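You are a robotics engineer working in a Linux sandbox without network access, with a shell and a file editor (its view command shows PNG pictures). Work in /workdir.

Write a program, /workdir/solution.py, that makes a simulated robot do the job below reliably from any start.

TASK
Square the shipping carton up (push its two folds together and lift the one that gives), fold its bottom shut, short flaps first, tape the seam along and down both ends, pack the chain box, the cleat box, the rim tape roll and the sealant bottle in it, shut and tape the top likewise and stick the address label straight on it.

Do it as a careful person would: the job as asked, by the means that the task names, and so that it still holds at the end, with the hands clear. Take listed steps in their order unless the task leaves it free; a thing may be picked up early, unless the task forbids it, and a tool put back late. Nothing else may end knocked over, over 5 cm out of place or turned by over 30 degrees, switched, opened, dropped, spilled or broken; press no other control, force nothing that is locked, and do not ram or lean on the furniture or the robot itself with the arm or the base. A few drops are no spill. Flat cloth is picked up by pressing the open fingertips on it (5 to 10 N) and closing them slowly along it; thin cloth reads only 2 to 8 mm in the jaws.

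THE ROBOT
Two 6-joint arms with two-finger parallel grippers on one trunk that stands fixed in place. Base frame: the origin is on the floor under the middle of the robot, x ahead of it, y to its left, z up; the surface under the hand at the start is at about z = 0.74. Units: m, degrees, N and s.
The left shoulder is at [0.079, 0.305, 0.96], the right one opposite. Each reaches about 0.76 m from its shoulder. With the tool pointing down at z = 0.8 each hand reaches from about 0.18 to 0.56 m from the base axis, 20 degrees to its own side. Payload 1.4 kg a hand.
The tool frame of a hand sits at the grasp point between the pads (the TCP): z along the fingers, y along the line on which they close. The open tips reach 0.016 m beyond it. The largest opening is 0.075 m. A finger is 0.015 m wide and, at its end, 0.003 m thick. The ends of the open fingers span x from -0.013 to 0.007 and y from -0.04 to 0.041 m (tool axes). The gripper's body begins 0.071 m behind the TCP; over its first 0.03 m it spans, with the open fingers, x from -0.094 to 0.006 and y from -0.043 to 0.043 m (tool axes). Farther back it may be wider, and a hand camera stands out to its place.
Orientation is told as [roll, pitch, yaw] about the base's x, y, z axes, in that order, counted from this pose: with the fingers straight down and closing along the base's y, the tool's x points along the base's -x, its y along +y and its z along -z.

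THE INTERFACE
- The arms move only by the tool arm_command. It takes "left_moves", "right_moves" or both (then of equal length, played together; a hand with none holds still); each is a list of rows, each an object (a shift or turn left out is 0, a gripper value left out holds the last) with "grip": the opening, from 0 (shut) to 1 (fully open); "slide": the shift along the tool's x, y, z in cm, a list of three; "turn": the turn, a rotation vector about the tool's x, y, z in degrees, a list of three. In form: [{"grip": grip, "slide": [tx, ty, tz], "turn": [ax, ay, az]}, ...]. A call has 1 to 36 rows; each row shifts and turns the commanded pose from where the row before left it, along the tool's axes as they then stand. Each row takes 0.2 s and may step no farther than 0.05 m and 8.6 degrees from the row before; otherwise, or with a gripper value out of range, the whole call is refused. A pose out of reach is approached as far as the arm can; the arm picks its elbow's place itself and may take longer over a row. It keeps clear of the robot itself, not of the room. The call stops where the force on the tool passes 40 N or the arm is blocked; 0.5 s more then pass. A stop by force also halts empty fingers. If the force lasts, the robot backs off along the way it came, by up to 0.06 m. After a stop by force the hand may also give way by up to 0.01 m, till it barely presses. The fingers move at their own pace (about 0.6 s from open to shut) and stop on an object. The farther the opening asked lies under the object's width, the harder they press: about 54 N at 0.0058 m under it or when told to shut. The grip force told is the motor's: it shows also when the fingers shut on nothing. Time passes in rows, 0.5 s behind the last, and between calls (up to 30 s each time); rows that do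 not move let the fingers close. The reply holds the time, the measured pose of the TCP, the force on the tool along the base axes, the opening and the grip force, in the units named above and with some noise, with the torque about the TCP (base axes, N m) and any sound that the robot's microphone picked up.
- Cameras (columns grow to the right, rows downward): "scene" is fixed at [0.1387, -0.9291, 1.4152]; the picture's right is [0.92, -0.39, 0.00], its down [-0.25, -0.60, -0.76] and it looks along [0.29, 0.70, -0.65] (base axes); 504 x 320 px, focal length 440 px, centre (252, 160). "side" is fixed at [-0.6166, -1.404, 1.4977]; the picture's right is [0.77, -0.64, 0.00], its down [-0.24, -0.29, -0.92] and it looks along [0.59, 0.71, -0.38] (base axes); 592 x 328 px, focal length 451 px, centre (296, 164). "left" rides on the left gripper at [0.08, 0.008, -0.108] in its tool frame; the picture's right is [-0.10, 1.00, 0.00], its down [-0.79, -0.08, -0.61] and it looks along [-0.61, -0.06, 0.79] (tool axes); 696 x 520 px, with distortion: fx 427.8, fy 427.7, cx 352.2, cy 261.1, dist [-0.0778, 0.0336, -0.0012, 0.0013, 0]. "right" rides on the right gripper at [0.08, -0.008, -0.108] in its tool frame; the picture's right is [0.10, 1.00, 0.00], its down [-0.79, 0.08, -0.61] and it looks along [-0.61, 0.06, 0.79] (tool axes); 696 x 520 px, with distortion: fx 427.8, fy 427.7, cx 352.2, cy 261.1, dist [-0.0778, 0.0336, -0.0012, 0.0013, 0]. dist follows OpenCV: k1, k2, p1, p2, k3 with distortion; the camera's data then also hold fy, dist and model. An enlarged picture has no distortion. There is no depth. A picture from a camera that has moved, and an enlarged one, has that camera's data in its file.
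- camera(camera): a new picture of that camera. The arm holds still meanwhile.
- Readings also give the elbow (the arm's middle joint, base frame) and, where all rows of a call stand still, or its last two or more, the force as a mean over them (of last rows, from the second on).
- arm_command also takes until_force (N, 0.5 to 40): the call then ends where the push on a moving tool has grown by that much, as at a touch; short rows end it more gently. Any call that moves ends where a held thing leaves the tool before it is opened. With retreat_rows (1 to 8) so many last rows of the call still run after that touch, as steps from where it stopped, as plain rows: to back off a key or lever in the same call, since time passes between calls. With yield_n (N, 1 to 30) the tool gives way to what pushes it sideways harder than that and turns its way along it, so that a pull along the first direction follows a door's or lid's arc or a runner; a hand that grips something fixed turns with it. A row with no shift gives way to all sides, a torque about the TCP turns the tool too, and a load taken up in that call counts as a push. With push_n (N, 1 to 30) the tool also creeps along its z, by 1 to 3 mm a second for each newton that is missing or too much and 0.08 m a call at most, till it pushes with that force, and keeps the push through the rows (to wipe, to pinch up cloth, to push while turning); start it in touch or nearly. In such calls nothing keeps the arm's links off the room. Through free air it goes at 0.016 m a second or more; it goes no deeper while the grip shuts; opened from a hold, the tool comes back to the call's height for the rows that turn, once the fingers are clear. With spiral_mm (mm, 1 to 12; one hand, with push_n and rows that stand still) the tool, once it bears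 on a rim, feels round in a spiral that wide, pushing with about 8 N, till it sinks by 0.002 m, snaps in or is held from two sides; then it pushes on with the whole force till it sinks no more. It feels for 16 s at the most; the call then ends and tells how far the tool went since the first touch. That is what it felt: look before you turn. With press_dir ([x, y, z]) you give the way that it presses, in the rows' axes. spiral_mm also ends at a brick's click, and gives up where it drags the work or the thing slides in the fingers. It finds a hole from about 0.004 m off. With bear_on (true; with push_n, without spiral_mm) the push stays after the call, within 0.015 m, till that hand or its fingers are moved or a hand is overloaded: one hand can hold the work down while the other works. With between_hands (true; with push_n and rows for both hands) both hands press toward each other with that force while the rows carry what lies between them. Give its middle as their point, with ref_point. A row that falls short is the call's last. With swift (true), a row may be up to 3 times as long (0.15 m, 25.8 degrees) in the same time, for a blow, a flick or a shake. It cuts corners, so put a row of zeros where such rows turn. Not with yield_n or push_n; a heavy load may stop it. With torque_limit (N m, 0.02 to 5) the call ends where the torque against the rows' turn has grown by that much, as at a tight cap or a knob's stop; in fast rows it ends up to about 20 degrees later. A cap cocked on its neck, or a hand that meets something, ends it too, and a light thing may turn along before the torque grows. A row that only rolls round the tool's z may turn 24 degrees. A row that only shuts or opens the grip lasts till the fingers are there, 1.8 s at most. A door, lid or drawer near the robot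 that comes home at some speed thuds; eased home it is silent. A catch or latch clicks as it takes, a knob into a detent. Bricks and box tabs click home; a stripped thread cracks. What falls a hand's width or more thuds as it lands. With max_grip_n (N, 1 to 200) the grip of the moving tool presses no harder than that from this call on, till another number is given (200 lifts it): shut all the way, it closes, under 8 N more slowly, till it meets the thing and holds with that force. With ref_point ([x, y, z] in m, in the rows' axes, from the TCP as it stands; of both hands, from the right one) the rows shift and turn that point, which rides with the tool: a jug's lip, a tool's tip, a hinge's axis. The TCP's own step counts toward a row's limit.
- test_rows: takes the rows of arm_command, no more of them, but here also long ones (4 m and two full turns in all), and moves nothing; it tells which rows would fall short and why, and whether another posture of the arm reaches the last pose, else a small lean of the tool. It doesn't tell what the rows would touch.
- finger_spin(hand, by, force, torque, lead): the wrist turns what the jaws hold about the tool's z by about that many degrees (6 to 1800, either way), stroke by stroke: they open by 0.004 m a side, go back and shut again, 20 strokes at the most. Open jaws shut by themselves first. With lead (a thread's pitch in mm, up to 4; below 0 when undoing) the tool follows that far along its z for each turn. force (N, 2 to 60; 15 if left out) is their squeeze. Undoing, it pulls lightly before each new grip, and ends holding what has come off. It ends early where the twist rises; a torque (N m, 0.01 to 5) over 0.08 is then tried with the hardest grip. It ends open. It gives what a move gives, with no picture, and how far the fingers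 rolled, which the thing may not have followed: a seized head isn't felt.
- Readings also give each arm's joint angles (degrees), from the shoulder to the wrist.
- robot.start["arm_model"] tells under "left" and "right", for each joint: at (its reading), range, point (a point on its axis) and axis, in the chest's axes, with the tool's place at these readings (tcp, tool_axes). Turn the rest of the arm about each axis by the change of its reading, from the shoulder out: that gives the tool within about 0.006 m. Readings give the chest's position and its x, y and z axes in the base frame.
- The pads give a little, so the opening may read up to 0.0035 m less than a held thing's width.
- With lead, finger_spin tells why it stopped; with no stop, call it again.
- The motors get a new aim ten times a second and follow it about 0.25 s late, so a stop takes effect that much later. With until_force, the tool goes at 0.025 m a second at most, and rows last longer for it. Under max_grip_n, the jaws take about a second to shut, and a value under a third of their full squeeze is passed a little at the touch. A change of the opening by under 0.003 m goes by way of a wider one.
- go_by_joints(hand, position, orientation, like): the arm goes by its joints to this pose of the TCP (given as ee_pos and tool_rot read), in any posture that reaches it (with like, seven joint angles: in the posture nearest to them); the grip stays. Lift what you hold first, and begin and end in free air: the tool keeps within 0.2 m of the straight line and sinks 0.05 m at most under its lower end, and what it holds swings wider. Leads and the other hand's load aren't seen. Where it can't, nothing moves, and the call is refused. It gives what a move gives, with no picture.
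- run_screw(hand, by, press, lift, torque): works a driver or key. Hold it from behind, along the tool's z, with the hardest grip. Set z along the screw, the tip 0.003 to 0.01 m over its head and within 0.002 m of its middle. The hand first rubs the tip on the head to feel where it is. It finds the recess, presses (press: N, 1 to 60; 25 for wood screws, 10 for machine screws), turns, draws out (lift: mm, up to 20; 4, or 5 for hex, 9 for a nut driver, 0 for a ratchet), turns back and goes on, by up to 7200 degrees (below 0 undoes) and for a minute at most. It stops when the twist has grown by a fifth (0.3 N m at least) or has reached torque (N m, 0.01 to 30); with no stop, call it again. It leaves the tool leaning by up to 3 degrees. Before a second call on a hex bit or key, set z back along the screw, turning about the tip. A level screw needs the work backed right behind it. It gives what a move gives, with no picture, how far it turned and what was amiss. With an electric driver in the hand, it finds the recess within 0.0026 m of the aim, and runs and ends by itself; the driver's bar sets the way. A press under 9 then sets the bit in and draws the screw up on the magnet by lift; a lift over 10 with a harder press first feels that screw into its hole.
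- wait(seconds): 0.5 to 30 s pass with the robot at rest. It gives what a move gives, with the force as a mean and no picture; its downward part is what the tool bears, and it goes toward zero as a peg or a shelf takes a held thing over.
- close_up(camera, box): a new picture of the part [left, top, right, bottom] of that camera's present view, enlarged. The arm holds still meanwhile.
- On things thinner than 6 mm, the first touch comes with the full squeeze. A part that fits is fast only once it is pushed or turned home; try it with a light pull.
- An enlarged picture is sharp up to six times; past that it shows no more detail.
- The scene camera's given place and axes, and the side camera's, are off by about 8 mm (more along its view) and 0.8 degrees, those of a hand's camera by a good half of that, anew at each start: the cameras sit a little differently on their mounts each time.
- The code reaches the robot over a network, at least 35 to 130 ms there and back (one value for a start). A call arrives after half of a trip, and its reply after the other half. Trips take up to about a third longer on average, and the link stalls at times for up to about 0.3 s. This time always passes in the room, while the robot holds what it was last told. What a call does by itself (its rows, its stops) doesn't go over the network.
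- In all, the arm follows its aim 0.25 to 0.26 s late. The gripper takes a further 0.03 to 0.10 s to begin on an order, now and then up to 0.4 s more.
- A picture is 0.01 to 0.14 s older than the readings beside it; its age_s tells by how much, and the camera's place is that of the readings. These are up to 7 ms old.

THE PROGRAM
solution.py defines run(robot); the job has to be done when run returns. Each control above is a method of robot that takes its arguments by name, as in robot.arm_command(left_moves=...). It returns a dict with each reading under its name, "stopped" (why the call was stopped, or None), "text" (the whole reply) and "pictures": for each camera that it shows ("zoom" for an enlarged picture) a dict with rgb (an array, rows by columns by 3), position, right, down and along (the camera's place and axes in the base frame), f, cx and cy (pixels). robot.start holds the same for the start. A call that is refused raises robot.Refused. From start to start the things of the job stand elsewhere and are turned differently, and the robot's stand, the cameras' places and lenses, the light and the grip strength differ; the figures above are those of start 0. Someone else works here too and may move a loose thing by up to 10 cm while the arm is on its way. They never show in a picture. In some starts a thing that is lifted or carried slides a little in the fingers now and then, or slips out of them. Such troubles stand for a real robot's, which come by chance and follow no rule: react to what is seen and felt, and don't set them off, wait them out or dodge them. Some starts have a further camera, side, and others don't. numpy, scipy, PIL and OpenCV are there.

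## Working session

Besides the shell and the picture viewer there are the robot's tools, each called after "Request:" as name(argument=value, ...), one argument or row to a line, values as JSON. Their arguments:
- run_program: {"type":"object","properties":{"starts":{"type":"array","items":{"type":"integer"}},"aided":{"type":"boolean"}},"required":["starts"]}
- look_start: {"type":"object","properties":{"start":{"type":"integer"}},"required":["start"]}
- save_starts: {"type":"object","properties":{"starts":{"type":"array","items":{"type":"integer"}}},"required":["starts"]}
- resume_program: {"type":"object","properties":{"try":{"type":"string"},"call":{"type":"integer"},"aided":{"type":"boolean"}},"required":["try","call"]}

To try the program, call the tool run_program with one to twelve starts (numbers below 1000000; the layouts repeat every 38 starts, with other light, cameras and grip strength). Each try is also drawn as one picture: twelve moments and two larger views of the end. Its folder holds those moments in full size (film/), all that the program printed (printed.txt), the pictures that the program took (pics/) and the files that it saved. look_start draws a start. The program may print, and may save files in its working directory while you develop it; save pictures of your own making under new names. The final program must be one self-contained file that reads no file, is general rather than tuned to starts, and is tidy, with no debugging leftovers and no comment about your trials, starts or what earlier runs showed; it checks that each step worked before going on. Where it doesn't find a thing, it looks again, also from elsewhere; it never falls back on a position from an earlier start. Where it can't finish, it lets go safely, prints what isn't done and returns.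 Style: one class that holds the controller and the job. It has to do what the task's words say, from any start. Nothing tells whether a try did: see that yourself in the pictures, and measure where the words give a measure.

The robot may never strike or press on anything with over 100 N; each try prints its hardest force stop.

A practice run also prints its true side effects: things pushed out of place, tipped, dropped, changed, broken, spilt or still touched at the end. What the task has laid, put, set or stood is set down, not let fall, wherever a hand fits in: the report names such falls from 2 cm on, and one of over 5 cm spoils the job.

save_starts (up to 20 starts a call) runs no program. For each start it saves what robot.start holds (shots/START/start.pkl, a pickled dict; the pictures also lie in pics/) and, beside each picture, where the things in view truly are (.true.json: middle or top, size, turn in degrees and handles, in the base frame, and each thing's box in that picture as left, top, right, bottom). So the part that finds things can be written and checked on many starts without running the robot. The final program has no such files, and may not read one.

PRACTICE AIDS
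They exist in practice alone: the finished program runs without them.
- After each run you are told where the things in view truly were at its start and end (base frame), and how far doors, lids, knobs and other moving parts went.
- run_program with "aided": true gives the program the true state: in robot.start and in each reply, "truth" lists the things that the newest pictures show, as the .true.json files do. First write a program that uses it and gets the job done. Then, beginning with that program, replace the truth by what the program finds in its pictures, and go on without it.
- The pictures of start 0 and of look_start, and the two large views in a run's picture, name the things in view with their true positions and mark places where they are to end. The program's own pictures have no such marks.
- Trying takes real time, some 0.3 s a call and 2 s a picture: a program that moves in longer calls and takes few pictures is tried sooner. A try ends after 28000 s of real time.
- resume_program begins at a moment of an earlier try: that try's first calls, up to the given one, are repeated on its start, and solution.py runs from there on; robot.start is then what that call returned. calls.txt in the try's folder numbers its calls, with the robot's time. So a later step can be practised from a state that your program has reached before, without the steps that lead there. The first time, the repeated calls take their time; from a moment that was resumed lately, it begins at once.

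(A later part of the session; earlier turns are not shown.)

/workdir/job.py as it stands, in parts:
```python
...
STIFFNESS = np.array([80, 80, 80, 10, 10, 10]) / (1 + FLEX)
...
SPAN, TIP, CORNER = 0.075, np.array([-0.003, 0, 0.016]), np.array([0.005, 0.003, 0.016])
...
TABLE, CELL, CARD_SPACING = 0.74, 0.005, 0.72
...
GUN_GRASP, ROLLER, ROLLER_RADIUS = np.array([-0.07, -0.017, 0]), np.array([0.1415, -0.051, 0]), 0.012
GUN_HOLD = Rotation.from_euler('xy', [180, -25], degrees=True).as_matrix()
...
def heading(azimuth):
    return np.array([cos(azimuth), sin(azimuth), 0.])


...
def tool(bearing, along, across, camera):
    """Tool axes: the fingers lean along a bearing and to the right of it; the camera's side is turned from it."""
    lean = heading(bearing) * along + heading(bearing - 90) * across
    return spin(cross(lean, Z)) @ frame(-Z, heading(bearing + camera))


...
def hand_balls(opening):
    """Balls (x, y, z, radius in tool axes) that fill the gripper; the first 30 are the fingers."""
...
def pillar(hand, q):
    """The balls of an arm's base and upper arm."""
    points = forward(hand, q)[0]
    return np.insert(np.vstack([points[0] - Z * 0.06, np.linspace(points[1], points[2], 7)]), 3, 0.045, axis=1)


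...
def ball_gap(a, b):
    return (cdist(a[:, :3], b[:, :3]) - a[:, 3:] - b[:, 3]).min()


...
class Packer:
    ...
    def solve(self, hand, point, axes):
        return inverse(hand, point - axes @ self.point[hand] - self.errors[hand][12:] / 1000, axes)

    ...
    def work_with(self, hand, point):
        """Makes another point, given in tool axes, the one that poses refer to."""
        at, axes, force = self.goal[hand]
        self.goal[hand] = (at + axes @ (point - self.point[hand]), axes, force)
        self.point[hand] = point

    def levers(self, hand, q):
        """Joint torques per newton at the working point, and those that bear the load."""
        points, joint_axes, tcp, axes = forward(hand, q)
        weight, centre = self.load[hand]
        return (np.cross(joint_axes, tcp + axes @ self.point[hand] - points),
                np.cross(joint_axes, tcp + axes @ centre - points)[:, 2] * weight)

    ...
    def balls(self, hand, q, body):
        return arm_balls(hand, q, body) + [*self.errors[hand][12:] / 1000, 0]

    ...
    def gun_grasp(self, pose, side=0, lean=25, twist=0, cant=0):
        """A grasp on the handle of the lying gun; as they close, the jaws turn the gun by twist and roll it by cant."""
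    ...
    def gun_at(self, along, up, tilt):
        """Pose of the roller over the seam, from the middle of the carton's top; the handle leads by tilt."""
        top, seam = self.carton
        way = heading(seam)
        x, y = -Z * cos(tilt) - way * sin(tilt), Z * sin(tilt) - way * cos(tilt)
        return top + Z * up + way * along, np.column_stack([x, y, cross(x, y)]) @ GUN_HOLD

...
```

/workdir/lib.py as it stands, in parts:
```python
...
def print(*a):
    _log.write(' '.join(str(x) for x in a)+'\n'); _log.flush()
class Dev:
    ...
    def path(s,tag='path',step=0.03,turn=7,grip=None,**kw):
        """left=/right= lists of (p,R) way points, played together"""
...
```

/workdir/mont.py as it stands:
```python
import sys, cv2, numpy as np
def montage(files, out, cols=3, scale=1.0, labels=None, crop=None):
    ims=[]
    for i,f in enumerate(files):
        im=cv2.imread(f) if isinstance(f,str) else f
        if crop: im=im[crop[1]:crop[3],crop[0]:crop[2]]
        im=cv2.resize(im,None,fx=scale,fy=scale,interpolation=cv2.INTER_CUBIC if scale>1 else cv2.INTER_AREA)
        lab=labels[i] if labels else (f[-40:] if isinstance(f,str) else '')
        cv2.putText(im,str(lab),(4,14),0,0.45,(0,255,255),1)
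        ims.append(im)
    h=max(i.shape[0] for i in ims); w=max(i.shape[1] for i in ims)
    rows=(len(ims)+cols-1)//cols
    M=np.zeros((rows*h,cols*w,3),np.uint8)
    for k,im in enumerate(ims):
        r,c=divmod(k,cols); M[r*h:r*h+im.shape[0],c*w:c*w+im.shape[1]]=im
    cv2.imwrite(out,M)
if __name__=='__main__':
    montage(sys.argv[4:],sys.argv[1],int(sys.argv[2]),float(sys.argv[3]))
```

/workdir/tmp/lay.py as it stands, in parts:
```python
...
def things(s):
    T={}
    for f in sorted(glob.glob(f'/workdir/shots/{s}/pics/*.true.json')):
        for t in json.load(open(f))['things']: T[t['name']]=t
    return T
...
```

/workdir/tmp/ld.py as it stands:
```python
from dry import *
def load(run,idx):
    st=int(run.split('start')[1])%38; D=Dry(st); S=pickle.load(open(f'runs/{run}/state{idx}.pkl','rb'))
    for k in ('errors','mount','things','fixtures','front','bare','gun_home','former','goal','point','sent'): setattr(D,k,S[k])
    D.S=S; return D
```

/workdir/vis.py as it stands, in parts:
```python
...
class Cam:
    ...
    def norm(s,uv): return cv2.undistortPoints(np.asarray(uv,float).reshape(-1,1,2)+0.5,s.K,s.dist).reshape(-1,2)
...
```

View /workdir/runs/081_start202/film.png

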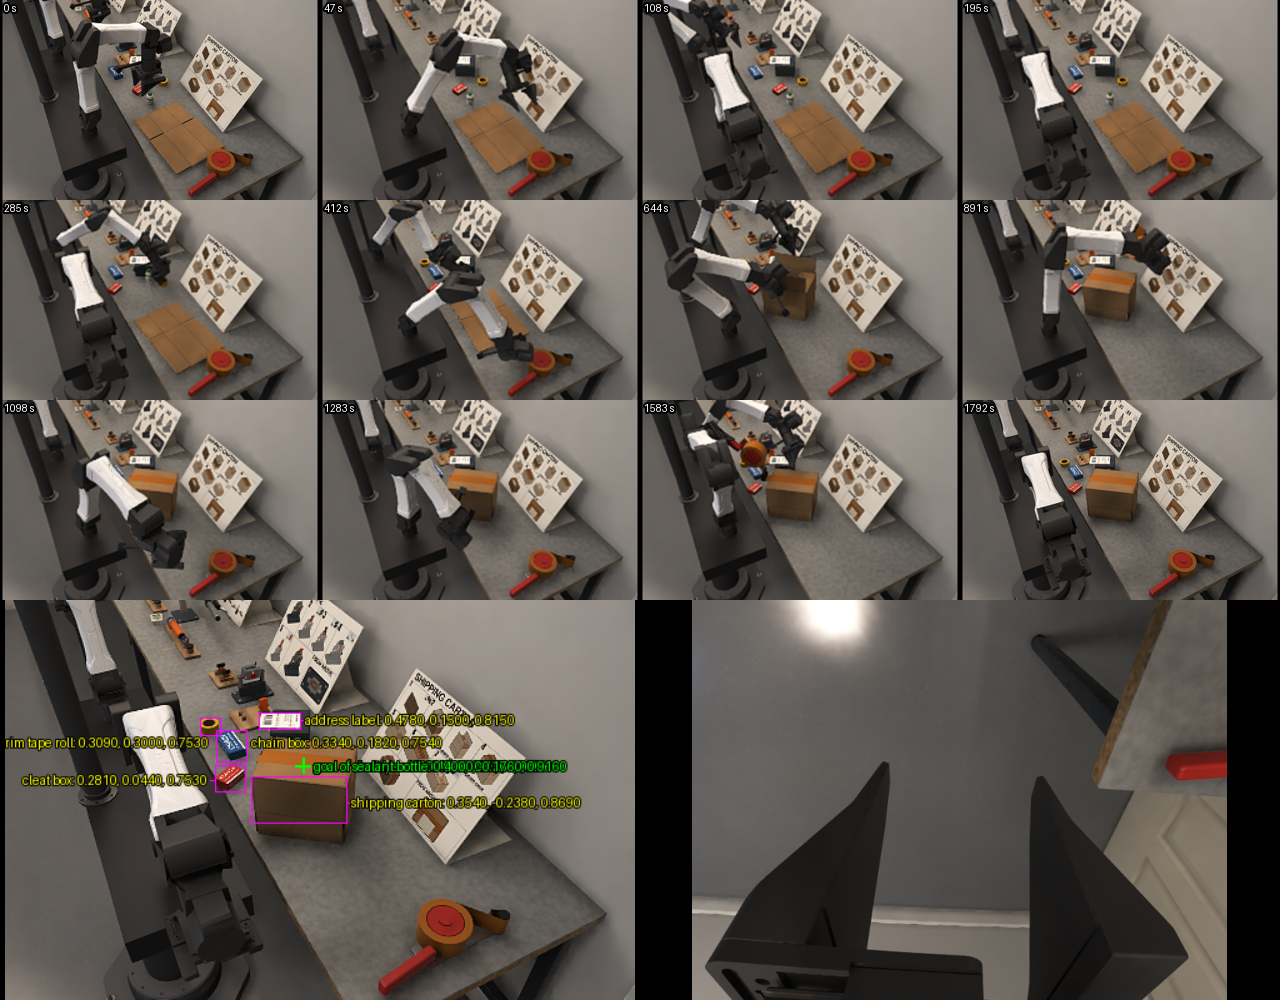

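```bash
cd /workdir; awk '{printf "%s:%s:%s ", $1,int($2),substr($4,1,3)}' runs/081_start202/calls.txt | tr ' ' '\n' | awk -F: '$2>700 && $2<1150' | tr '\n' ' '; echo; ls runs/081_start202/pics | grep png | tr '\n' ' '; sed -n '/^    def peer/,/^    def find(/p' job.py; sed -n '/^    def ready/,/^    def turn_over/p' job.py
```

```text
305:701:arm 306:701:cam 307:701:cam 308:701:clo 309:701:clo 310:703:arm 311:704:arm 312:705:arm 313:706:arm 314:707:arm 315:708:arm 316:709:arm 317:710:arm 318:711:arm 319:712:arm 320:721:wai 321:723:arm 322:724:arm 323:727:arm 324:728:arm 325:728:cam 326:731:arm 327:732:arm 328:732:cam 329:732:clo 330:732:clo 331:741:arm 332:743:arm 333:749:arm 334:749:cam 335:749:clo 336:749:clo 337:755:arm 338:756:cam 339:757:arm 340:758:arm 341:759:arm 342:759:arm 343:761:arm 344:762:arm 345:764:arm 346:766:arm 347:767:arm 348:776:arm 349:779:arm 350:785:arm 351:794:arm 352:794:arm 353:795:arm 354:796:arm 355:796:cam 356:798:arm 357:799:arm 358:800:arm 359:803:arm 360:805:arm 361:807:arm 362:808:arm 363:810:arm 364:812:arm 365:815:arm 366:817:arm 367:819:arm 368:820:arm 369:822:arm 370:823:arm 371:827:arm 372:828:arm 373:834:arm 374:839:arm 375:844:arm 376:848:arm 377:852:arm 378:856:arm 379:859:arm 380:860:arm 381:862:arm 382:864:arm 383:866:arm 384:868:wai 385:868:arm 386:869:arm 387:870:arm 388:872:arm 389:880:arm 390:881:arm 391:882:go_ 392:891:arm 393:895:arm 394:895:go_ 395:896:arm 396:897:arm 397:899:arm 398:900:arm 399:902:arm 400:906:arm 401:909:arm 402:910:arm 403:910:cam 404:910:clo 405:910:clo 406:918:arm 407:919:arm 408:920:cam 409:924:arm 410:924:cam 411:924:clo 412:924:clo 413:934:arm 414:938:arm 415:938:cam 416:938:clo 417:938:clo 418:945:arm 419:945:cam 420:947:arm 421:948:arm 422:949:arm 423:950:arm 424:952:arm 425:954:arm 426:955:arm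 427:963:arm 428:967:arm 429:973:arm 430:982:arm 431:982:arm 432:983:arm 433:983:cam 434:985:arm 435:987:arm 436:988:arm 437:988:arm 438:989:arm 439:992:arm 440:994:arm 441:996:arm 442:997:arm 443:1000:arm 444:1002:arm 445:1004:arm 446:1006:arm 447:1008:arm 448:1009:arm 449:1011:arm 450:1013:arm 451:1016:arm 452:1018:arm 453:1020:arm 454:1025:arm 455:1030:arm 456:1034:arm 457:1038:arm 458:1042:arm 459:1045:arm 460:1046:arm 461:1049:arm 462:1050:arm 463:1052:arm 464:1054:wai 465:1055:arm 466:1056:arm 467:1057:arm 468:1058:arm 469:1059:arm 470:1067:arm 471:1069:arm 472:1069:go_ 473:1078:arm 474:1082:arm 475:1083:go_ 476:1083:arm 477:1085:arm 478:1086:arm 479:1087:arm 480:1089:arm 481:1094:arm 482:1097:arm 483:1098:arm 484:1098:cam 485:1098:clo 486:1098:clo 487:1106:arm 488:1108:arm 489:1108:cam 490:1113:arm 491:1113:cam 492:1113:clo 493:1113:clo 494:1121:arm 495:1123:arm 496:1123:cam 497:1123:clo 498:1124:clo 499:1129:arm 500:1129:cam 501:1130:arm 502:1131:arm 503:1133:arm 504:1134:arm 505:1136:arm 506:1137:arm 507:1138:arm 508:1146:arm 509:1149:arm 
000_left.png 000_right.png 000_scene.png 000_side.png 004_right.png 008_right.png 011_right.png 014_right.png 017_right.png 020_right.png 023_right.png 026_zoom.png 027_zoom.png 028_zoom.png 029_zoom.png 033_left.png 036_left.png 039_left.png 041_left.png 044_left.png 047_left.png 049_left.png 052_left.png 056_left.png 057_zoom.png 058_zoom.png 066_right.png 087_left.png 088_zoom.png 089_zoom.png 094_right.png 095_zoom.png 096_zoom.png 100_right.png 119_left.png 120_zoom.png 121_zoom.png 124_left.png 125_zoom.png 126_zoom.png 128_left.png 148_left.png 149_zoom.png 150_zoom.png 152_left.png 155_right.png 156_zoom.png 157_zoom.png 169_left.png 172_right.png 173_zoom.png 174_zoom.png 186_left.png 189_right.png 190_zoom.png 191_zoom.png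 198_left.png 199_right.png 200_zoom.png 201_zoom.png 236_left.png 239_right.png 240_zoom.png 241_zoom.png 243_left.png 245_right.png 246_zoom.png 247_zoom.png 254_left.png 255_right.png 256_zoom.png 257_zoom.png 265_left.png 269_right.png 270_zoom.png 271_zoom.png 279_left.png 280_right.png 281_zoom.png 282_zoom.png 302_left.png 305_right.png 306_zoom.png 307_zoom.png 313_left.png 314_right.png 316_zoom.png 317_zoom.png 335_left.png 339_right.png 340_zoom.png 341_zoom.png 347_left.png 348_right.png 349_zoom.png 350_zoom.png 367_left.png 370_right.png 371_zoom.png 372_zoom.png 376_right.png 377_zoom.png 378_zoom.png 380_right.png 398_left.png 449_right.png 450_zoom.png 451_zoom.png 454_left.png 456_right.png 457_zoom.png 458_zoom.png 462_right.png 463_zoom.png 464_zoom.png 466_right.png 480_left.png 534_right.png 535_zoom.png 536_zoom.png 539_left.png 541_right.png 542_zoom.png 543_zoom.png 546_right.png 547_zoom.png 548_zoom.png 550_right.png 566_left.png 611_right.png 612_zoom.png 613_zoom.png 617_left.png 619_right.png 620_zoom.png 621_zoom.png 626_right.png 627_zoom.png 628_zoom.png 630_right.png 644_left.png 696_right.png 697_zoom.png 698_zoom.png 701_left.png 703_right.png 704_zoom.png 705_zoom.png 708_right.png 709_zoom.png 710_zoom.png 712_right.png 729_left.png 777_right.png 778_zoom.png 779_zoom.png 782_left.png 784_right.png 785_zoom.png 786_zoom.png 789_right.png 790_zoom.png 791_zoom.png 793_right.png 809_left.png     def peer(self, hand, points, others=(), but=None, facing=Z):
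        """Pictures these points from a place that is clear of everything and unlike those of the other views."""
        lens, body, other = self.lenses[hand], self.body(hand, SPAN), self.other_arm(hand)
        boxes, screens, middle = self.obstacles(), self.obstacles(but), (points.max(0) + points.min(0)) / 2
        now, taken = self.solve(hand, *self.goal[hand][:2])[0], [view.joints for view in others if view.camera == hand]
        near, options = 0.17 + 0.4 * np.linalg.norm(np.ptp(points, axis=0)), []
        for slant, bearing, roll, tilt, distance in self.random.uniform([0, 0, 0, 8, near], [60, 360, 360, 22, near + 0.15], (1500, 5)):
            ray = heading(bearing) * sin(slant) - Z * cos(slant)
            eye, camera = middle - ray * distance, frame(ray, heading(roll)) @ turn(X, -tilt)
            axes = camera @ lens.axes.T
            pose = eye + axes @ (self.point[hand] - lens.position), axes
            q, margin = self.solve(hand, *pose)
            if margin > 10 and unit(eye - points[-1]) @ facing > 0.27:
                shown = (sample(lens.free, pixels(lens, (eye, camera), points)[None]) > 0).mean()
                novelty = min([70, *(np.linalg.norm((q - old) * SWAY ** 0.5) for old in taken)])
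                options.append((shown + 0.008 * novelty - 0.0015 * np.linalg.norm((q - now) * SWAY), q, pose, eye))
        best = None, -np.inf
        for worth, q, pose, eye in sorted(options, key=lambda option: -option[0]):
            if worth > best[1] and self.room(hand, q, body, boxes, other) > 0.045:
                worth -= hidden(points + Z * 0.005, eye, screens).mean() + (ball_gap(np.linspace([*middle, 0.03], [*eye, 0], 12), other) < 0)
                best = max(best, (pose, worth), key=lambda option: option[1])
        if best[0] is None:
            return []
        self.travel(hand, *best[0], grip=1)
        return [self.picture(hand)]

    def find(self, name, views, guesses, reach=0.12, swing=180):
    def ready(self, folded=0):
        """Sees to it that the carton stands on its spot with so many of its upper flaps folded, and gives its pose."""
        for turn_number in range(9):
            pose = self.look_at_carton()
            short, long = pose[9:11], pose[11:]
            if pose[5]:
                self.stand_up(pose)
            elif turn_number < 3 and (np.linalg.norm(pose[:2] - SPOT[:2]) > 0.04 or abs(wrap(pose[3] - SEAM)) > 10):
                self.centre()
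            elif folded > 0 and min(short) < 80 and max(long) < 30:
                self.fold(False, HANDS if np.ptp(short) < 15 else [HANDS[short.argmin()]], 153)
            elif folded > 2 and min(long) < 40:
                self.fold(True, [HANDS[int(long[0] >= 40)]], 86)
            else:
                return pose
        raise Trouble('the carton does not stay as it is left')

    def turn_over(self):
```

```bash
cd /workdir; python3 mont.py tmp/m.png 2 1.3 runs/081_start202/film/07_891s.png runs/081_start202/film/10_1583s.png runs/081_start202/pics/398_left.png runs/081_start202/pics/480_left.png; python3 -c "
from PIL import Image; print(Image.open('/workdir/tmp/m.png').size)"
```

```text
(1810, 1352)
```

View /workdir/tmp/m.png

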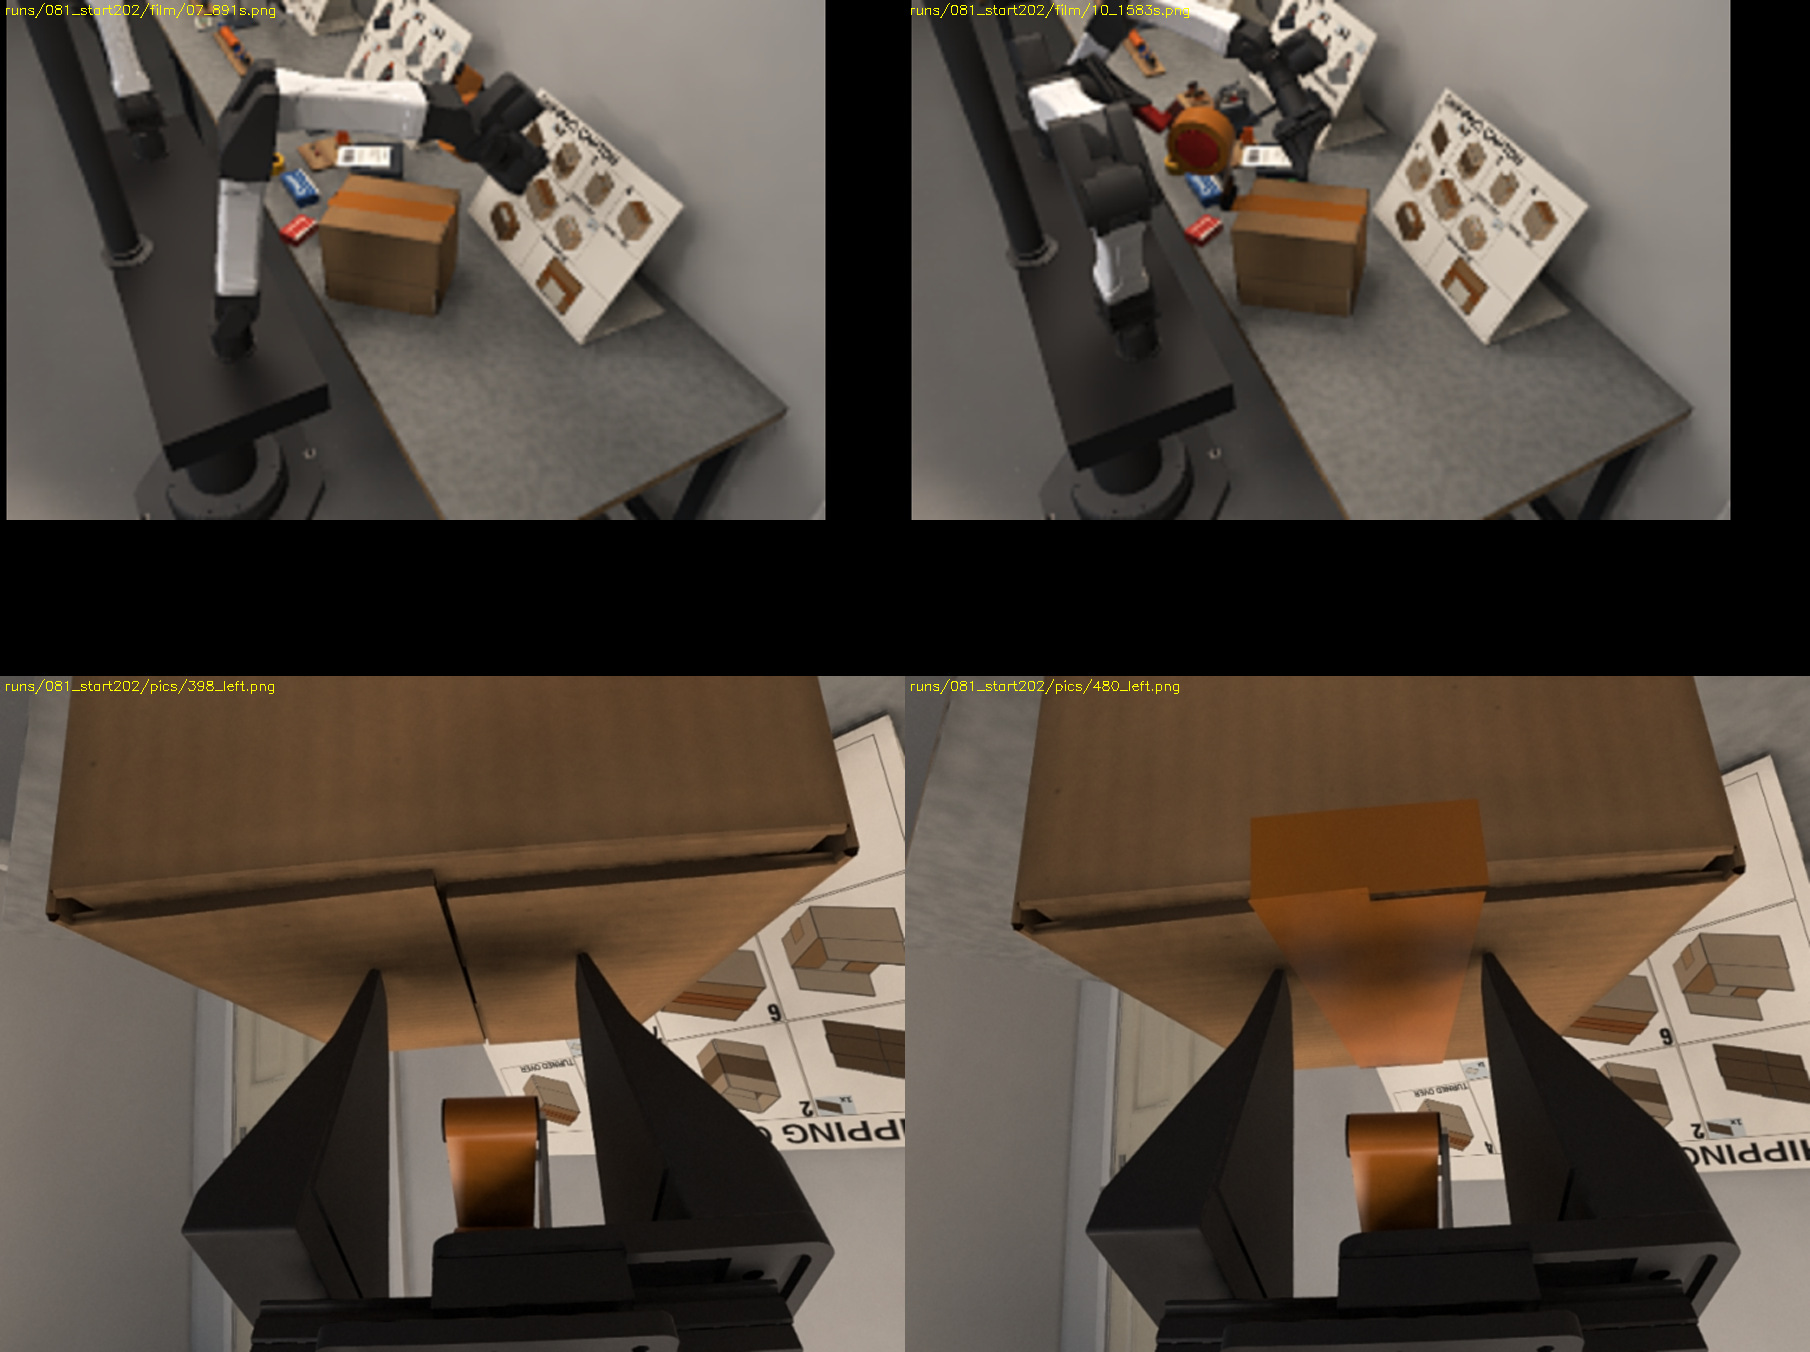

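```bash
cd /workdir; cat > tmp/br.py <<'EOF'
from ld import *
import job
from job import *
D=load('080_start153',6)
D.work_with('left',TIP)
np.set_printoptions(precision=1,suppress=True,linewidth=160)
for xy in ((.41,-.15),(.40,-.176),(.44,-.17),(.38,-.13)):
  for seam in (126,135,143):
    top=np.r_[xy,TABLE+.181]
    at, axes = top + Z * 0.009 + heading(seam - 90) * 0.056, tool(seam, -37, -37, 0)
    q,m=D.solve('left',at,axes); lv,b=D.levers('left',q); t=np.degrees(lv@(-Z*13)/STIFFNESS)
    at, axes = top + Z * 0.008 + heading(seam) * 0.05, tool(seam, -40, 0, 0)
    q2,m2=D.solve('left',at,axes); lv2,b=D.levers('left',q2); t2=np.degrees(lv2@(-(Z + heading(seam) / 7)*14)/STIFFNESS); t3=np.degrees(lv2@(-(Z + heading(seam) / 7)*14-heading(seam)*3)/STIFFNESS)
    print(xy,seam,'brace',t,'lead %.0f m %.0f'%(1000*np.linalg.norm(np.radians(t)@lv),m),'hold',t2,'lead %.0f %.0f m %.0f'%(1000*np.linalg.norm(np.radians(t2)@lv2),1000*np.linalg.norm(np.radians(t3)@lv2),m2))
EOF
./py tmp/br.py; grep -h "blocked" runs/07[7-9]*/log.txt runs/080*/log.txt | cut -c1-200 | head -20; ls runs/080_start153
```

```text
(0.41, -0.15) 126 brace [ 0.   5.7  3.3  4.8  8.9 -1.8] lead 99 m -0 hold [0.  5.7 3.9 8.5 0.2 0. ] lead 110 88 m 53
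(0.41, -0.15) 135 brace [ 0.   5.6  3.6  7.   7.8 -1.8] lead 105 m 27 hold [-0.1  5.7  3.9  8.5 -0.6  0. ] lead 109 88 m 52
(0.41, -0.15) 143 brace [ 0.   5.6  3.8  8.8  6.8 -1.8] lead 112 m 41 hold [-0.2  5.7  3.9  8.1 -1.4  0. ] lead 107 88 m 50
(0.4, -0.176) 126 brace [ 0.   5.9  3.4  5.5  8.6 -1.8] lead 103 m -4 hold [-0.   5.8  3.9  8.6 -0.   0. ] lead 113 91 m 48
(0.4, -0.176) 135 brace [ 0.   5.8  3.7  7.7  7.5 -1.8] lead 110 m 25 hold [-0.2  5.8  3.9  8.4 -0.9 -0. ] lead 112 91 m 47
(0.4, -0.176) 143 brace [ 0.   5.7  3.9  9.4  6.4 -1.8] lead 118 m 39 hold [-0.3  5.8  3.9  8.  -1.6 -0. ] lead 109 90 m 44
(0.44, -0.17) 126 brace [ 0.   5.9  3.2  4.8  8.9 -1.8] lead 100 m -47 hold [0.1 6.  4.  8.5 0.3 0. ] lead 116 96 m 41
(0.44, -0.17) 135 brace [ 0.   6.   3.6  7.   7.8 -1.8] lead 112 m 2 hold [-0.1  6.   4.   8.5 -0.5  0. ] lead 116 95 m 40
(0.44, -0.17) 143 brace [ 0.   6.   3.9  8.8  6.8 -1.8] lead 119 m 24 hold [-0.2  6.1  4.   8.2 -1.3  0. ] lead 114 95 m 38
(0.38, -0.13) 126 brace [ 0.   5.3  3.3  4.8  8.9 -1.8] lead 94 m 26 hold [ 0.   5.3  3.9  8.5  0.1 -0. ] lead 104 82 m 63
(0.38, -0.13) 135 brace [ 0.   5.3  3.6  7.   7.8 -1.8] lead 99 m 43 hold [-0.1  5.3  3.9  8.4 -0.8  0. ] lead 103 82 m 63
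(0.38, -0.13) 143 brace [ 0.   5.2  3.8  8.9  6.8 -1.8] lead 106 m 52 hold [-0.2  5.3  3.8  8.1 -1.5  0. ] lead 101 81 m 61
Trying to square the carton up: the arms stopped: stopped in row 21 (left hand): the arm was blocked (hand on something outside); the commanded pose is now the measured one
Trying to square the carton up: the arms stopped: stopped in row 21 (left hand): the arm was blocked (hand on something outside); the commanded pose is now the measured one
Trying to square the carton up: the arms stopped: stopped in row 21 (left hand): the arm was blocked (hand on something outside); the commanded pose is now the measured one
Trying to square the carton up: the arms stopped: stopped in row 24 (left hand): the arm was blocked (hand on something outside); the commanded pose is now the measured one
Trying to square the carton up: the arms stopped: stopped in row 3 (left hand): the arm was blocked (hand on something outside); the commanded pose is now the measured one
Trying to square the carton up: the arms stopped: stopped in row 3 (left hand): the arm was blocked (hand on something outside); the commanded pose is now the measured one
Trying to square the carton up: the arms stopped: stopped in row 21 (left hand): the arm was blocked (hand on something outside); the commanded pose is now the measured one
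Trying to square the carton up: the arms stopped: stopped in row 3 (left hand): the arm was blocked (hand on something outside); the commanded pose is now the measured one
Trying to tape the top: the arms stopped: stopped in row 36 (right hand): the arm was blocked; the commanded pose is now the measured one
Trying to tape the top: the arms stopped: stopped in row 36 (right hand): the arm was blocked; the commanded pose is now the measured one
Trying to tape the bottom: the arms stopped: stopped in row 36 (right hand): the arm was blocked; the commanded pose is now the measured one
Trying to tape the top: the arms stopped: stopped in row 22 (left hand): the arm was blocked (hand on something outside); the commanded pose is now the measured one
bare.png
calls.txt
film
film.png
finds.pkl
log.txt
pics
printed.txt
sight289.png
sight731.png
solution.py
start.pkl
state0.pkl
state1.pkl
state10.pkl
state11.pkl
state12.pkl
state13.pkl
state14.pkl
state15.pkl
state2.pkl
state3.pkl
state4.pkl
state5.pkl
state6.pkl
state7.pkl
state8.pkl
state9.pkl
trace.txt
views.pkl
```

```bash
cd /workdir; sed -n '/def move/,/def [a-ln-z]/p' dev.py | head -30; grep -n "brace" runs/080_start153/trace.txt | head; n=$(grep -n "brace" runs/080_start153/trace.txt | head -1 | cut -d: -f1); sed -n "$((n-2)),$((n+26))p" runs/080_start153/trace.txt | cut -c1-230
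```

```text
    def move(s,ways,*a,**kw):
        super().move(ways,*a,**kw); f=sys._getframe(1); names=[]
        while f.f_code.co_name in('go','shift','travel','move','settle','roll','lead','unrolls','hop','take_round','rest','push','<listcomp>'): names.append(f.f_code.co_name); f=f.f_back
        fn=f.f_code.co_name
        if 'rest' in names or fn=='peer': return
        if s.spoil and s.spoil(s,fn,f): s.spoil=None; raise Trouble('spoilt on purpose')
        if fn=='lay_strip' and s.load['right'][0]>4 and 'right' in ways: return s.gun()
        g=lambda *ks:' '+' '.join('%s%.0f'%(k[0],s.now[k]['now']) for k in ks if k in s.now)
        end='top' if s.index>7 else 'bottom'
        trace(s.line(fn+':%d'%f.f_lineno,ways)+(g('right wall') if fn in('open_up','bend_over') else g(*[k+' '+end+' flap' for k in('left','right','back','front')]) if fn in('fold','hold_down') else ''))
    def angles(s):
185:   [306] brace:1650 |l [432 -115 956] e[0 0 1] a0 F[0 0 0]
186:   [307] brace:1651 |l [435 -115 935] e[3 0 5] a1 F[0 0 -14]
468:   [748] brace:1650 |l [446 -118 883] e[0 0 3] a0 F[0 0 0]
469:   [749] brace:1651 |l [447 -120 860] e[2 -1 5] a1 F[0 0 -14]
   [303] roller goal [-32 -2 14] read [-43 -3 14] true [-41 -7 14] F [1 0 -6]  rip
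   [304] lift_off:1655 |l [365 -117 964] e[3 2 -6] a1 F[-1 1 2] w53
   [306] brace:1650 |l [432 -115 956] e[0 0 1] a0 F[0 0 0]
   [307] brace:1651 |l [435 -115 935] e[3 0 5] a1 F[0 0 -14]
   [308] roller goal [10 0 14] read [2 -3 13] true [2 -7 14] F [1 0 -7]  rip rip
   [309] roller goal [44 2 13] read [37 -4 13] true [36 -7 14] F [0 0 -7]  rip rip
   [310] roller goal [77 4 13] read [71 -1 12] true [74 -5 12] F [0 0 -7]  rip rip
   [311] roller goal [109 5 12] read [104 1 12] true [106 -2 12] F [1 0 -6]  rip rip
   [312] roller goal [108 4 17] read [108 5 15] true [112 3 17] F [1 -1 1] 
   [313] roller goal [128 1 19] read [127 2 20] true [129 0 23] F [0 -1 0] 
   [314] roller goal [124 -1 -16] read [126 0 -13] true [128 -2 -10] F [-1 2 -2] 
   [315] roller goal [123 0 -18] read [123 -1 -16] true [126 -4 -14] F [-1 1 -1] 
   [316] roller goal [118 0 -18] read [121 0 -16] true [122 -2 -13] F [-5 3 -2] 
   [317] roller goal [118 0 -18] read [121 -1 -18] true [121 -2 -12] F [-7 2 -1]  rip
   [318] roller goal [121 0 -27] read [121 0 -23] true [122 0 -17] F [-6 2 -1] 
   [319] roller goal [121 0 -49] read [121 0 -43] true [122 0 -38] F [-6 2 -2]  rip
   [320] roller goal [121 -1 -57] read [121 0 -53] true [121 -1 -47] F [-6 1 -1]  rip
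   [321] roller goal [121 -1 -57] read [117 2 -51] true [118 0 -48] F [-5 1 -2]  snap rip snap
   [322] roller goal [157 0 -40] read [159 2 -39] true [167 -2 -40] F [0 1 -1] 
   [323] lift_off:1655 |l [437 -115 964] e[1 0 -6] a0 F[0 1 1]
   [327] pass_yard:1585 |r [501 -366 841] e[-4 7 2] a0 F[0 -1 0] w22
   put right tape gun [387, -552, 753]
   [328] put:699 |r [390 -547 812] e[2 4 -1] a1 F[-1 -1 1] w22
   [329] put:700 |r [387 -551 812] e[-1 1 -1] a0 F[-1 -1 1] w22
   [330] put:702 |r [387 -554 772] e[0 -2 4] a1 F[0 0 -1] w22
   [331] put:705 |r [387 -551 769] e[-1 0 0] a0 F[0 0 -1] w22
   [332] put:706 |r [387 -552 752] e[0 -1 -1] a0 F[0 0 0] w22
   [333] put:708 |r [387 -554 752] e[-1 -2 -1] a1 F[-1 0 0] w62
   [334] put:709 |r [354 -557 821] e[-1 5 -5] a1 F[-2 0 2] w62
```

```bash
cd /workdir; awk '{printf "%s:%s:%s ", $1,$2,substr($4,1,3)}' runs/081_start203/calls.txt | tr ' ' '\n' | tail -75 | tr '\n' ' '; echo; ls runs/081_start203/pics | grep png | tail -14 | tr '\n' ' '; ls runs/081_start203/film
```

```text
811:1790.0:arm 812:1790.1:cam 813:1790.3:clo 814:1790.4:clo 815:1798.5:arm 816:1798.7:cam 817:1802.2:arm 818:1802.3:cam 819:1802.5:clo 820:1802.6:clo 821:1807.8:arm 822:1810.2:arm 823:1810.3:cam 824:1810.5:clo 825:1810.7:clo 826:1812.4:arm 827:1819.8:arm 828:1819.9:cam 829:1821.4:arm 830:1823.6:arm 831:1824.4:arm 832:1825.2:arm 833:1826.0:arm 834:1827.0:arm 835:1828.0:arm 836:1829.6:wai 837:1830.4:arm 838:1831.8:arm 839:1839.1:arm 840:1839.9:go_ 841:1840.7:arm 842:1841.5:go_ 843:1849.6:arm 844:1852.4:arm 845:1853.2:arm 846:1858.5:arm 847:1859.7:arm 848:1868.0:arm 849:1868.8:arm 850:1871.5:arm 851:1872.5:arm 852:1874.5:arm 853:1876.3:arm 854:1884.2:arm 855:1887.0:arm 856:1889.2:arm 857:1890.0:arm 858:1893.0:arm 859:1894.2:wai 860:1896.0:arm 861:1899.7:arm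 862:1900.8:wai 863:1902.6:arm 864:1906.8:arm 865:1907.9:wai 866:1909.7:arm 867:1913.5:arm 868:1914.6:wai 869:1916.4:arm 870:1921.6:arm 871:1922.7:wai 872:1924.5:arm 873:1928.2:arm 874:1929.3:wai 875:1931.2:arm 876:1932.5:arm 877:1935.5:arm 878:1936.7:arm 879:1936.9:cam 880:1937.0:clo 881:1937.2:clo 882:1938.3:arm 883:1939.3:arm 884:1947.2:arm 885:1948.6:arm 
873_right.png 874_zoom.png 875_zoom.png 877_left.png 879_right.png 880_zoom.png 881_zoom.png 884_left.png 885_zoom.png 886_zoom.png 889_left.png 941_right.png 942_zoom.png 943_zoom.png 00_0s.png
01_53s.png
02_109s.png
03_207s.png
04_296s.png
05_464s.png
06_643s.png
07_942s.png
08_1102s.png
09_1358s.png
10_1588s.png
11_1949s.png
```

View /workdir/runs/081_start203/film.png

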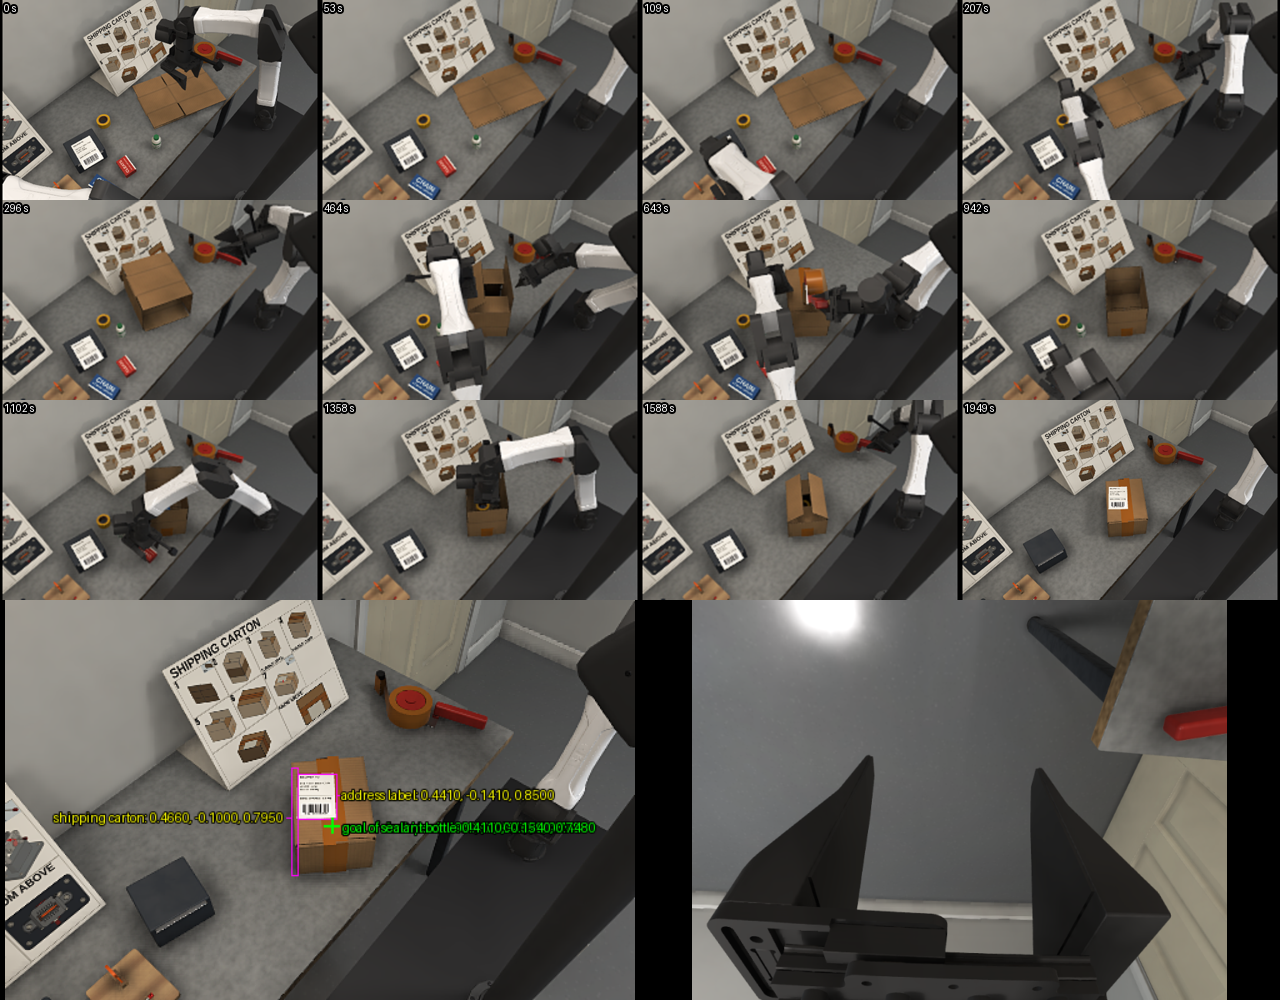

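```bash
cd /workdir; cat > tmp/cp.py <<'EOF'
import pickle,glob,numpy as np,os
for idx in (4,6,7,12,14,15):
    P=[]
    for r in sorted(glob.glob('runs/07[789]_*')+glob.glob('runs/080_*')):
        f=f'{r}/state{idx}.pkl'
        if os.path.exists(f):
            c=pickle.load(open(f,'rb'))['things']['carton']; P.append([c[0]*1000-410,c[1]*1000+150,(c[3]-135+90)%180-90])
    P=np.array(P); print(idx,len(P),'mean',P.mean(0).round(1),'sd',P.std(0).round(1),'min',P.min(0).round(0),'max',P.max(0).round(0))
EOF
./py tmp/cp.py; sed -n '/^    def stand_up/,/^    def hinge/p' job.py; sed -n '/^def tool/,/^def [a-su-z]/p' job.py; grep -h -A1 "brace:16[0-9]* |l.*F\[[-0-9 ]*-1[0-9]\]" runs/080*/trace.txt runs/079*/trace.txt | grep brace | sed 's/.*e\[/[/' | tr '\n' ' '
```

```text
4 46 mean [-7.  -4.1  0. ] sd [7.  3.4 1. ] min [-22. -12.  -3.] max [9. 2. 2.]
6 46 mean [-9.9 -3.7  0.4] sd [8.5 6.5 1.4] min [-27. -16.  -2.] max [ 7. 21.  5.]
7 46 mean [ -7.3 -13.7   2.8] sd [19.6 26.3  3. ] min [-127. -183.  -13.] max [13. 12.  8.]
12 41 mean [-6.2 -8.1 -0.9] sd [2.  3.2 1. ] min [-10. -22.  -3.] max [-1. -2.  4.]
14 41 mean [-7.1 -8.7 -0.7] sd [2.9 3.6 1.1] min [-14. -24.  -3.] max [-1. -1.  3.]
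15 39 mean [-8.  -8.4 -0.6] sd [3.1 3.9 1. ] min [-16. -24.  -3.] max [-2. -2.  3.]
    def stand_up(self, lying):
        """Pinches the upper flap of the lying carton and stands the carton on the spot."""
        def way(side, first):
            poses = []
            for a, b, lift, tilt, pitch in STANDING_UP:
                along = heading(bearing + (SEAM - 90 - bearing) * b)
                axes = frame(along * cos(max(pitch, first)) - Z * sin(max(pitch, first)), cross(along, Z) * side)
                at = (start + (end - start) * a + along * (width * sin(tilt) - length * cos(tilt))
                      + Z * (lift + length * sin(tilt) + width * cos(tilt)))
                poses.append((at - (axes[:, 2] if tilt else along) * 0.048, axes))
            return [(poses[0][0] - poses[0][1][:, 2] * 0.06, poses[0][1]), *poses]

        if abs(lying[7]) > 20:
            raise Trouble('the carton is not square')
        width, length, bearing = 2 * SHORT, lying[6] + WALL, wrap(lying[3] - 90)
        start, end = np.r_[lying[:2], TABLE + 0.001] - heading(lying[3]) * SHORT * sin(lying[7]), SPOT - heading(SEAM - 90) * SHORT
        self.rest('left')
        self.work_with('right', NONE)
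        poses = max((way(side, first) for first in (30, 35, 40, 45) for side in (1, -1)), key=lambda w: min(self.margin('right', w), 8))
        self.travel('right', *poses[0], grip=0.8)
        self.check_unmoved('carton')
        self.go('right', *poses[1], step=0.012)
        self.grip('right', 0)
        self.things['carton'] = np.r_[SPOT, SEAM, 0, 0, lying[6:]]
        self.move({'right': poses[2:]}, step=0.015, swing=4)
        self.grip('right', 0.45)
        self.shift('right', -self.goal['right'][1][:, 2] * 0.055)
        self.work_with('right', TIP)

    def pinch_ends(self, stages):
        """Leads two fingertips on the carton's ends through stages (see pinch)."""
        def pinch(hand, lean, middle, seam, across, height, force, away=0.):
            out = heading(seam) * SIDE[hand]
            return (np.r_[middle[:2], TABLE + height] + heading(seam - 90) * across + out * (LONG + 0.004 + away),
                    tool(seam, *lean), -out * force)

        ways = {hand: max(([pinch(hand, lean, *stage) for stage in ((*stages[0], 0.025), *stages)] for lean in PIVOT_LEANS[hand]),
                          key=lambda way: min(self.margin(hand, way), 2)) for hand in HANDS}
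        self.rest('right')
        for hand in HANDS:
            self.travel(hand, *ways[hand][0][:2], grip=0)
        self.check_unmoved('carton')
        self.move(ways, step=0.007)

    def lay_down(self):
        """Takes the carton between two fingertips, off its middle, so that it swings onto its side as it is lifted."""
        top, seam = self.carton
        self.pinch_ends([(top, seam, *stage) for stage in LAYING_DOWN])
        self.things['carton'] = np.r_[(top + heading(seam - 90) * 0.093)[:2], TABLE + SHORT + BOARD / 2, seam, 0, -90, np.zeros(7)]

    def centre(self):
        """Takes the standing carton between two fingertips and sets it on its spot."""
        (top, seam), height = self.carton, self.things['carton'][6] + 0.075
        self.pinch_ends([*((top, seam, 0, height + up, force) for up, force in ((0, 0), (0, 6), (0.015, 6))),
                         *((SPOT, SEAM, 0, height + up, *rest) for up, *rest in ((0.015, 6), (0, 6), (0, 0), (0.01, 0, 0.03)))])
        self.things['carton'] = np.r_[SPOT, SEAM, self.things['carton'][4:]]

    def hinge(self, hand, long):
def tool(bearing, along, across, camera):
    """Tool axes: the fingers lean along a bearing and to the right of it; the camera's side is turned from it."""
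    lean = heading(bearing) * along + heading(bearing - 90) * across
    return spin(cross(lean, Z)) @ frame(-Z, heading(bearing + camera))


def proud(axes, way):
[-3 0 3] a1 F[0 0 -13] [-5 -1 3] a1 F[0 0 -13] [-2 -1 2] a1 F[0 0 -13] [1 -1 3] a1 F[0 0 -13] [1 -1 3] a1 F[0 0 -13] [2 3 2] a1 F[0 -1 -13] [0 1 2] a1 F[0 -1 -13] [1 1 2] a1 F[0 0 -13] [2 -1 6] a1 F[0 -1 -14] [4 -3 7] a0 F[0 -1 -14] [1 0 4] a1 F[0 0 -14] [2 1 5] a1 F[0 -1 -14] [3 0 5] a1 F[0 0 -14] [2 -1 5] a1 F[0 0 -14] [-3 1 4] a0 F[0 -1 -14] [3 -3 6] a1 F[0 0 -13] [2 0 6] a1 F[0 0 -13] [2 0 6] a1 F[0 -1 -14] [-2 -1 6] a1 F[0 0 -14] [2 -2 7] a1 F[0 0 -14] [5 -1 5] a0 F[0 -1 -14] [5 -3 4] a1 F[0 0 -14] [2 3 4] a1 F[0 -2 -14] [3 3 4] a1 F[0 -1 -14] [2 1 4] a1 F[0 -1 -14] [3 1 4] a1 F[0 -1 -13] [0 0 2] a1 F[0 0 -13] [-2 -2 3] a1 F[0 0 -13] [1 1 5] a1 F[0 -1 -14] [2 0 5] a1 F[0 0 -13] [-1 -1 4] a1 F[0 0 -14] [2 0 5] a1 F[0 -1 -14] [0 -5 6] a0 F[1 0 -13] [1 -2 6] a0 F[0 0 -14] [1 0 5] a1 F[0 -1 -14] [-2 -3 5] a0 F[0 0 -13] [2 0 4] a1 F[0 0 -13] [3 -2 5] a1 F[0 0 -14] [-1 -4 3] a0 F[0 1 -13] [1 -3 4] a1 F[0 1 -13] [-2 -1 4] a0 F[0 0 -13] [-1 -1 4] a1 F[0 0 -14] [2 0 5] a1 F[0 -1 -14] [0 -2 6] a0 F[0 0 -14] [2 -2 6] a0 F[0 -1 -13] [1 -1 6] a1 F[0 0 -14] [3 2 3] a0 F[0 -1 -14] [3 -1 4] a1 F[0 0 -13] 
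```

```bash
cd /workdir; cat > tmp/br.py <<'EOF'
from ld import *
import job
from job import *
D=load('080_start153',6)
D.work_with('left',TIP); D.point['right']=(ROLLER - GUN_GRASP) @ GUN_HOLD
g=D.gun_grasp(D.gun_home)
rb=np.vstack([hand_balls(0.022),g.cargo]); lb=hand_balls(0)
np.set_printoptions(precision=1,suppress=True,linewidth=160)
out=[]
cases=[((.403,-.154),135),((.40,-.176),143),((.425,-.165),130),((.38,-.14),133)]
RB={}
for xy,seam in cases:
    D.things['carton'][:2]=xy; D.things['carton'][3]=seam; D.things['carton'][6]=0.075
    B=[]
    for al,up,t in ((-0.04,.0135,15),(0,.0135,22),(.035,.0135,30),(.07,.0135,43),(.105,.0135,50),(.126,.02,50),(.1185,-.02,50),(.1185,-.052,50),(.1185,-.052,20),(.156,-.04,25)):
        q,_=D.solve('right',*D.gun_at(al,up,t)); B.append(np.vstack([D.balls('right',q,rb),pillar('right',q)]))
    RB[xy]=np.vstack(B)
for off in (0,.025,.05):
 for al in (-15,-22,-30,-37):
  for ac in (-25,-31,-37):
   for roll in (-60,-30,0,30):
    L=[];M=[];C=[];T=[];W=[]
    for xy,seam in cases:
        top=np.r_[xy,TABLE+.181]; way=heading(seam)
        at, axes = top + Z * 0.009 + heading(seam - 90) * 0.056+way*off, tool(seam, al, ac, roll)
        q,m=D.solve('left',at,axes); lv,b=D.levers('left',q); t=lv@(-Z*13+way*3)/STIFFNESS; t0=lv@(-Z*13)/STIFFNESS
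        bl=D.balls('left',q,lb)
        L.append(1000*np.linalg.norm(t@lv)); W.append(1000*np.linalg.norm(t0@lv)); M.append(m); C.append(1000*ball_gap(bl,RB[xy])); T.append(np.degrees(abs(t)).max())
    low=(bl[:len(lb),2]-bl[:len(lb),3]).min()-at[2]
    out.append((off,al,ac,roll,W[0],max(L),min(M),min(C),max(T),low*1000))
out=np.array(out)
print(out[(out[:,0]==0)&(out[:,1]==-37)&(out[:,2]==-37)&(out[:,3]==0)])
ok=out[(out[:,6]>8)&(out[:,7]>0)]
for r in ok[np.argsort(ok[:,5])][:25]: print(r[0],r[1:])
EOF
./py tmp/br.py
```

```text
[[  0.  -37.  -37.    0.  105.8 131.9  -4.   24.6  12.8  -5.3]]
0.05 [-30.  -37.   30.   89.5 111.    8.7  15.8  10.4  -2.8]
0.05 [-30.  -37.    0.   88.1 112.6   8.8  18.1  10.9  -4.6]
0.05 [-30.  -31.   30.   90.  114.9  12.7   4.4  11.1  -2.9]
0.05 [-30.  -31.    0.   89.  115.8  12.4   9.8  11.4  -4.4]
0.05 [-30.  -25.    0.   90.2 118.2  15.4   1.4  11.8  -4.2]
0.05 [-37.  -37.   30.   95.  120.3  28.8  15.4  12.2  -3.5]
0.05 [-37.  -37.    0.   95.8 124.   29.3  15.4  12.9  -5.3]
0.025 [-37.  -37.   30.  100.2 124.6  15.9   8.9  12.3  -3.5]
0.05 [-37.  -31.   30.   97.7 126.1  31.3   5.9  13.   -3.6]
0.025 [-37.  -37.    0.  100.8 127.9  16.6  18.4  12.9  -5.3]
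0.05 [-37.  -31.    0.   98.8 128.9  31.5   7.   13.4  -5.1]
0.025 [-37.  -31.    0.  103.5 132.5  19.3  10.3  13.4  -5.1]
0.025 [-37.  -25.    0.  106.3 135.9  21.6   2.1  13.8  -4.9]
```

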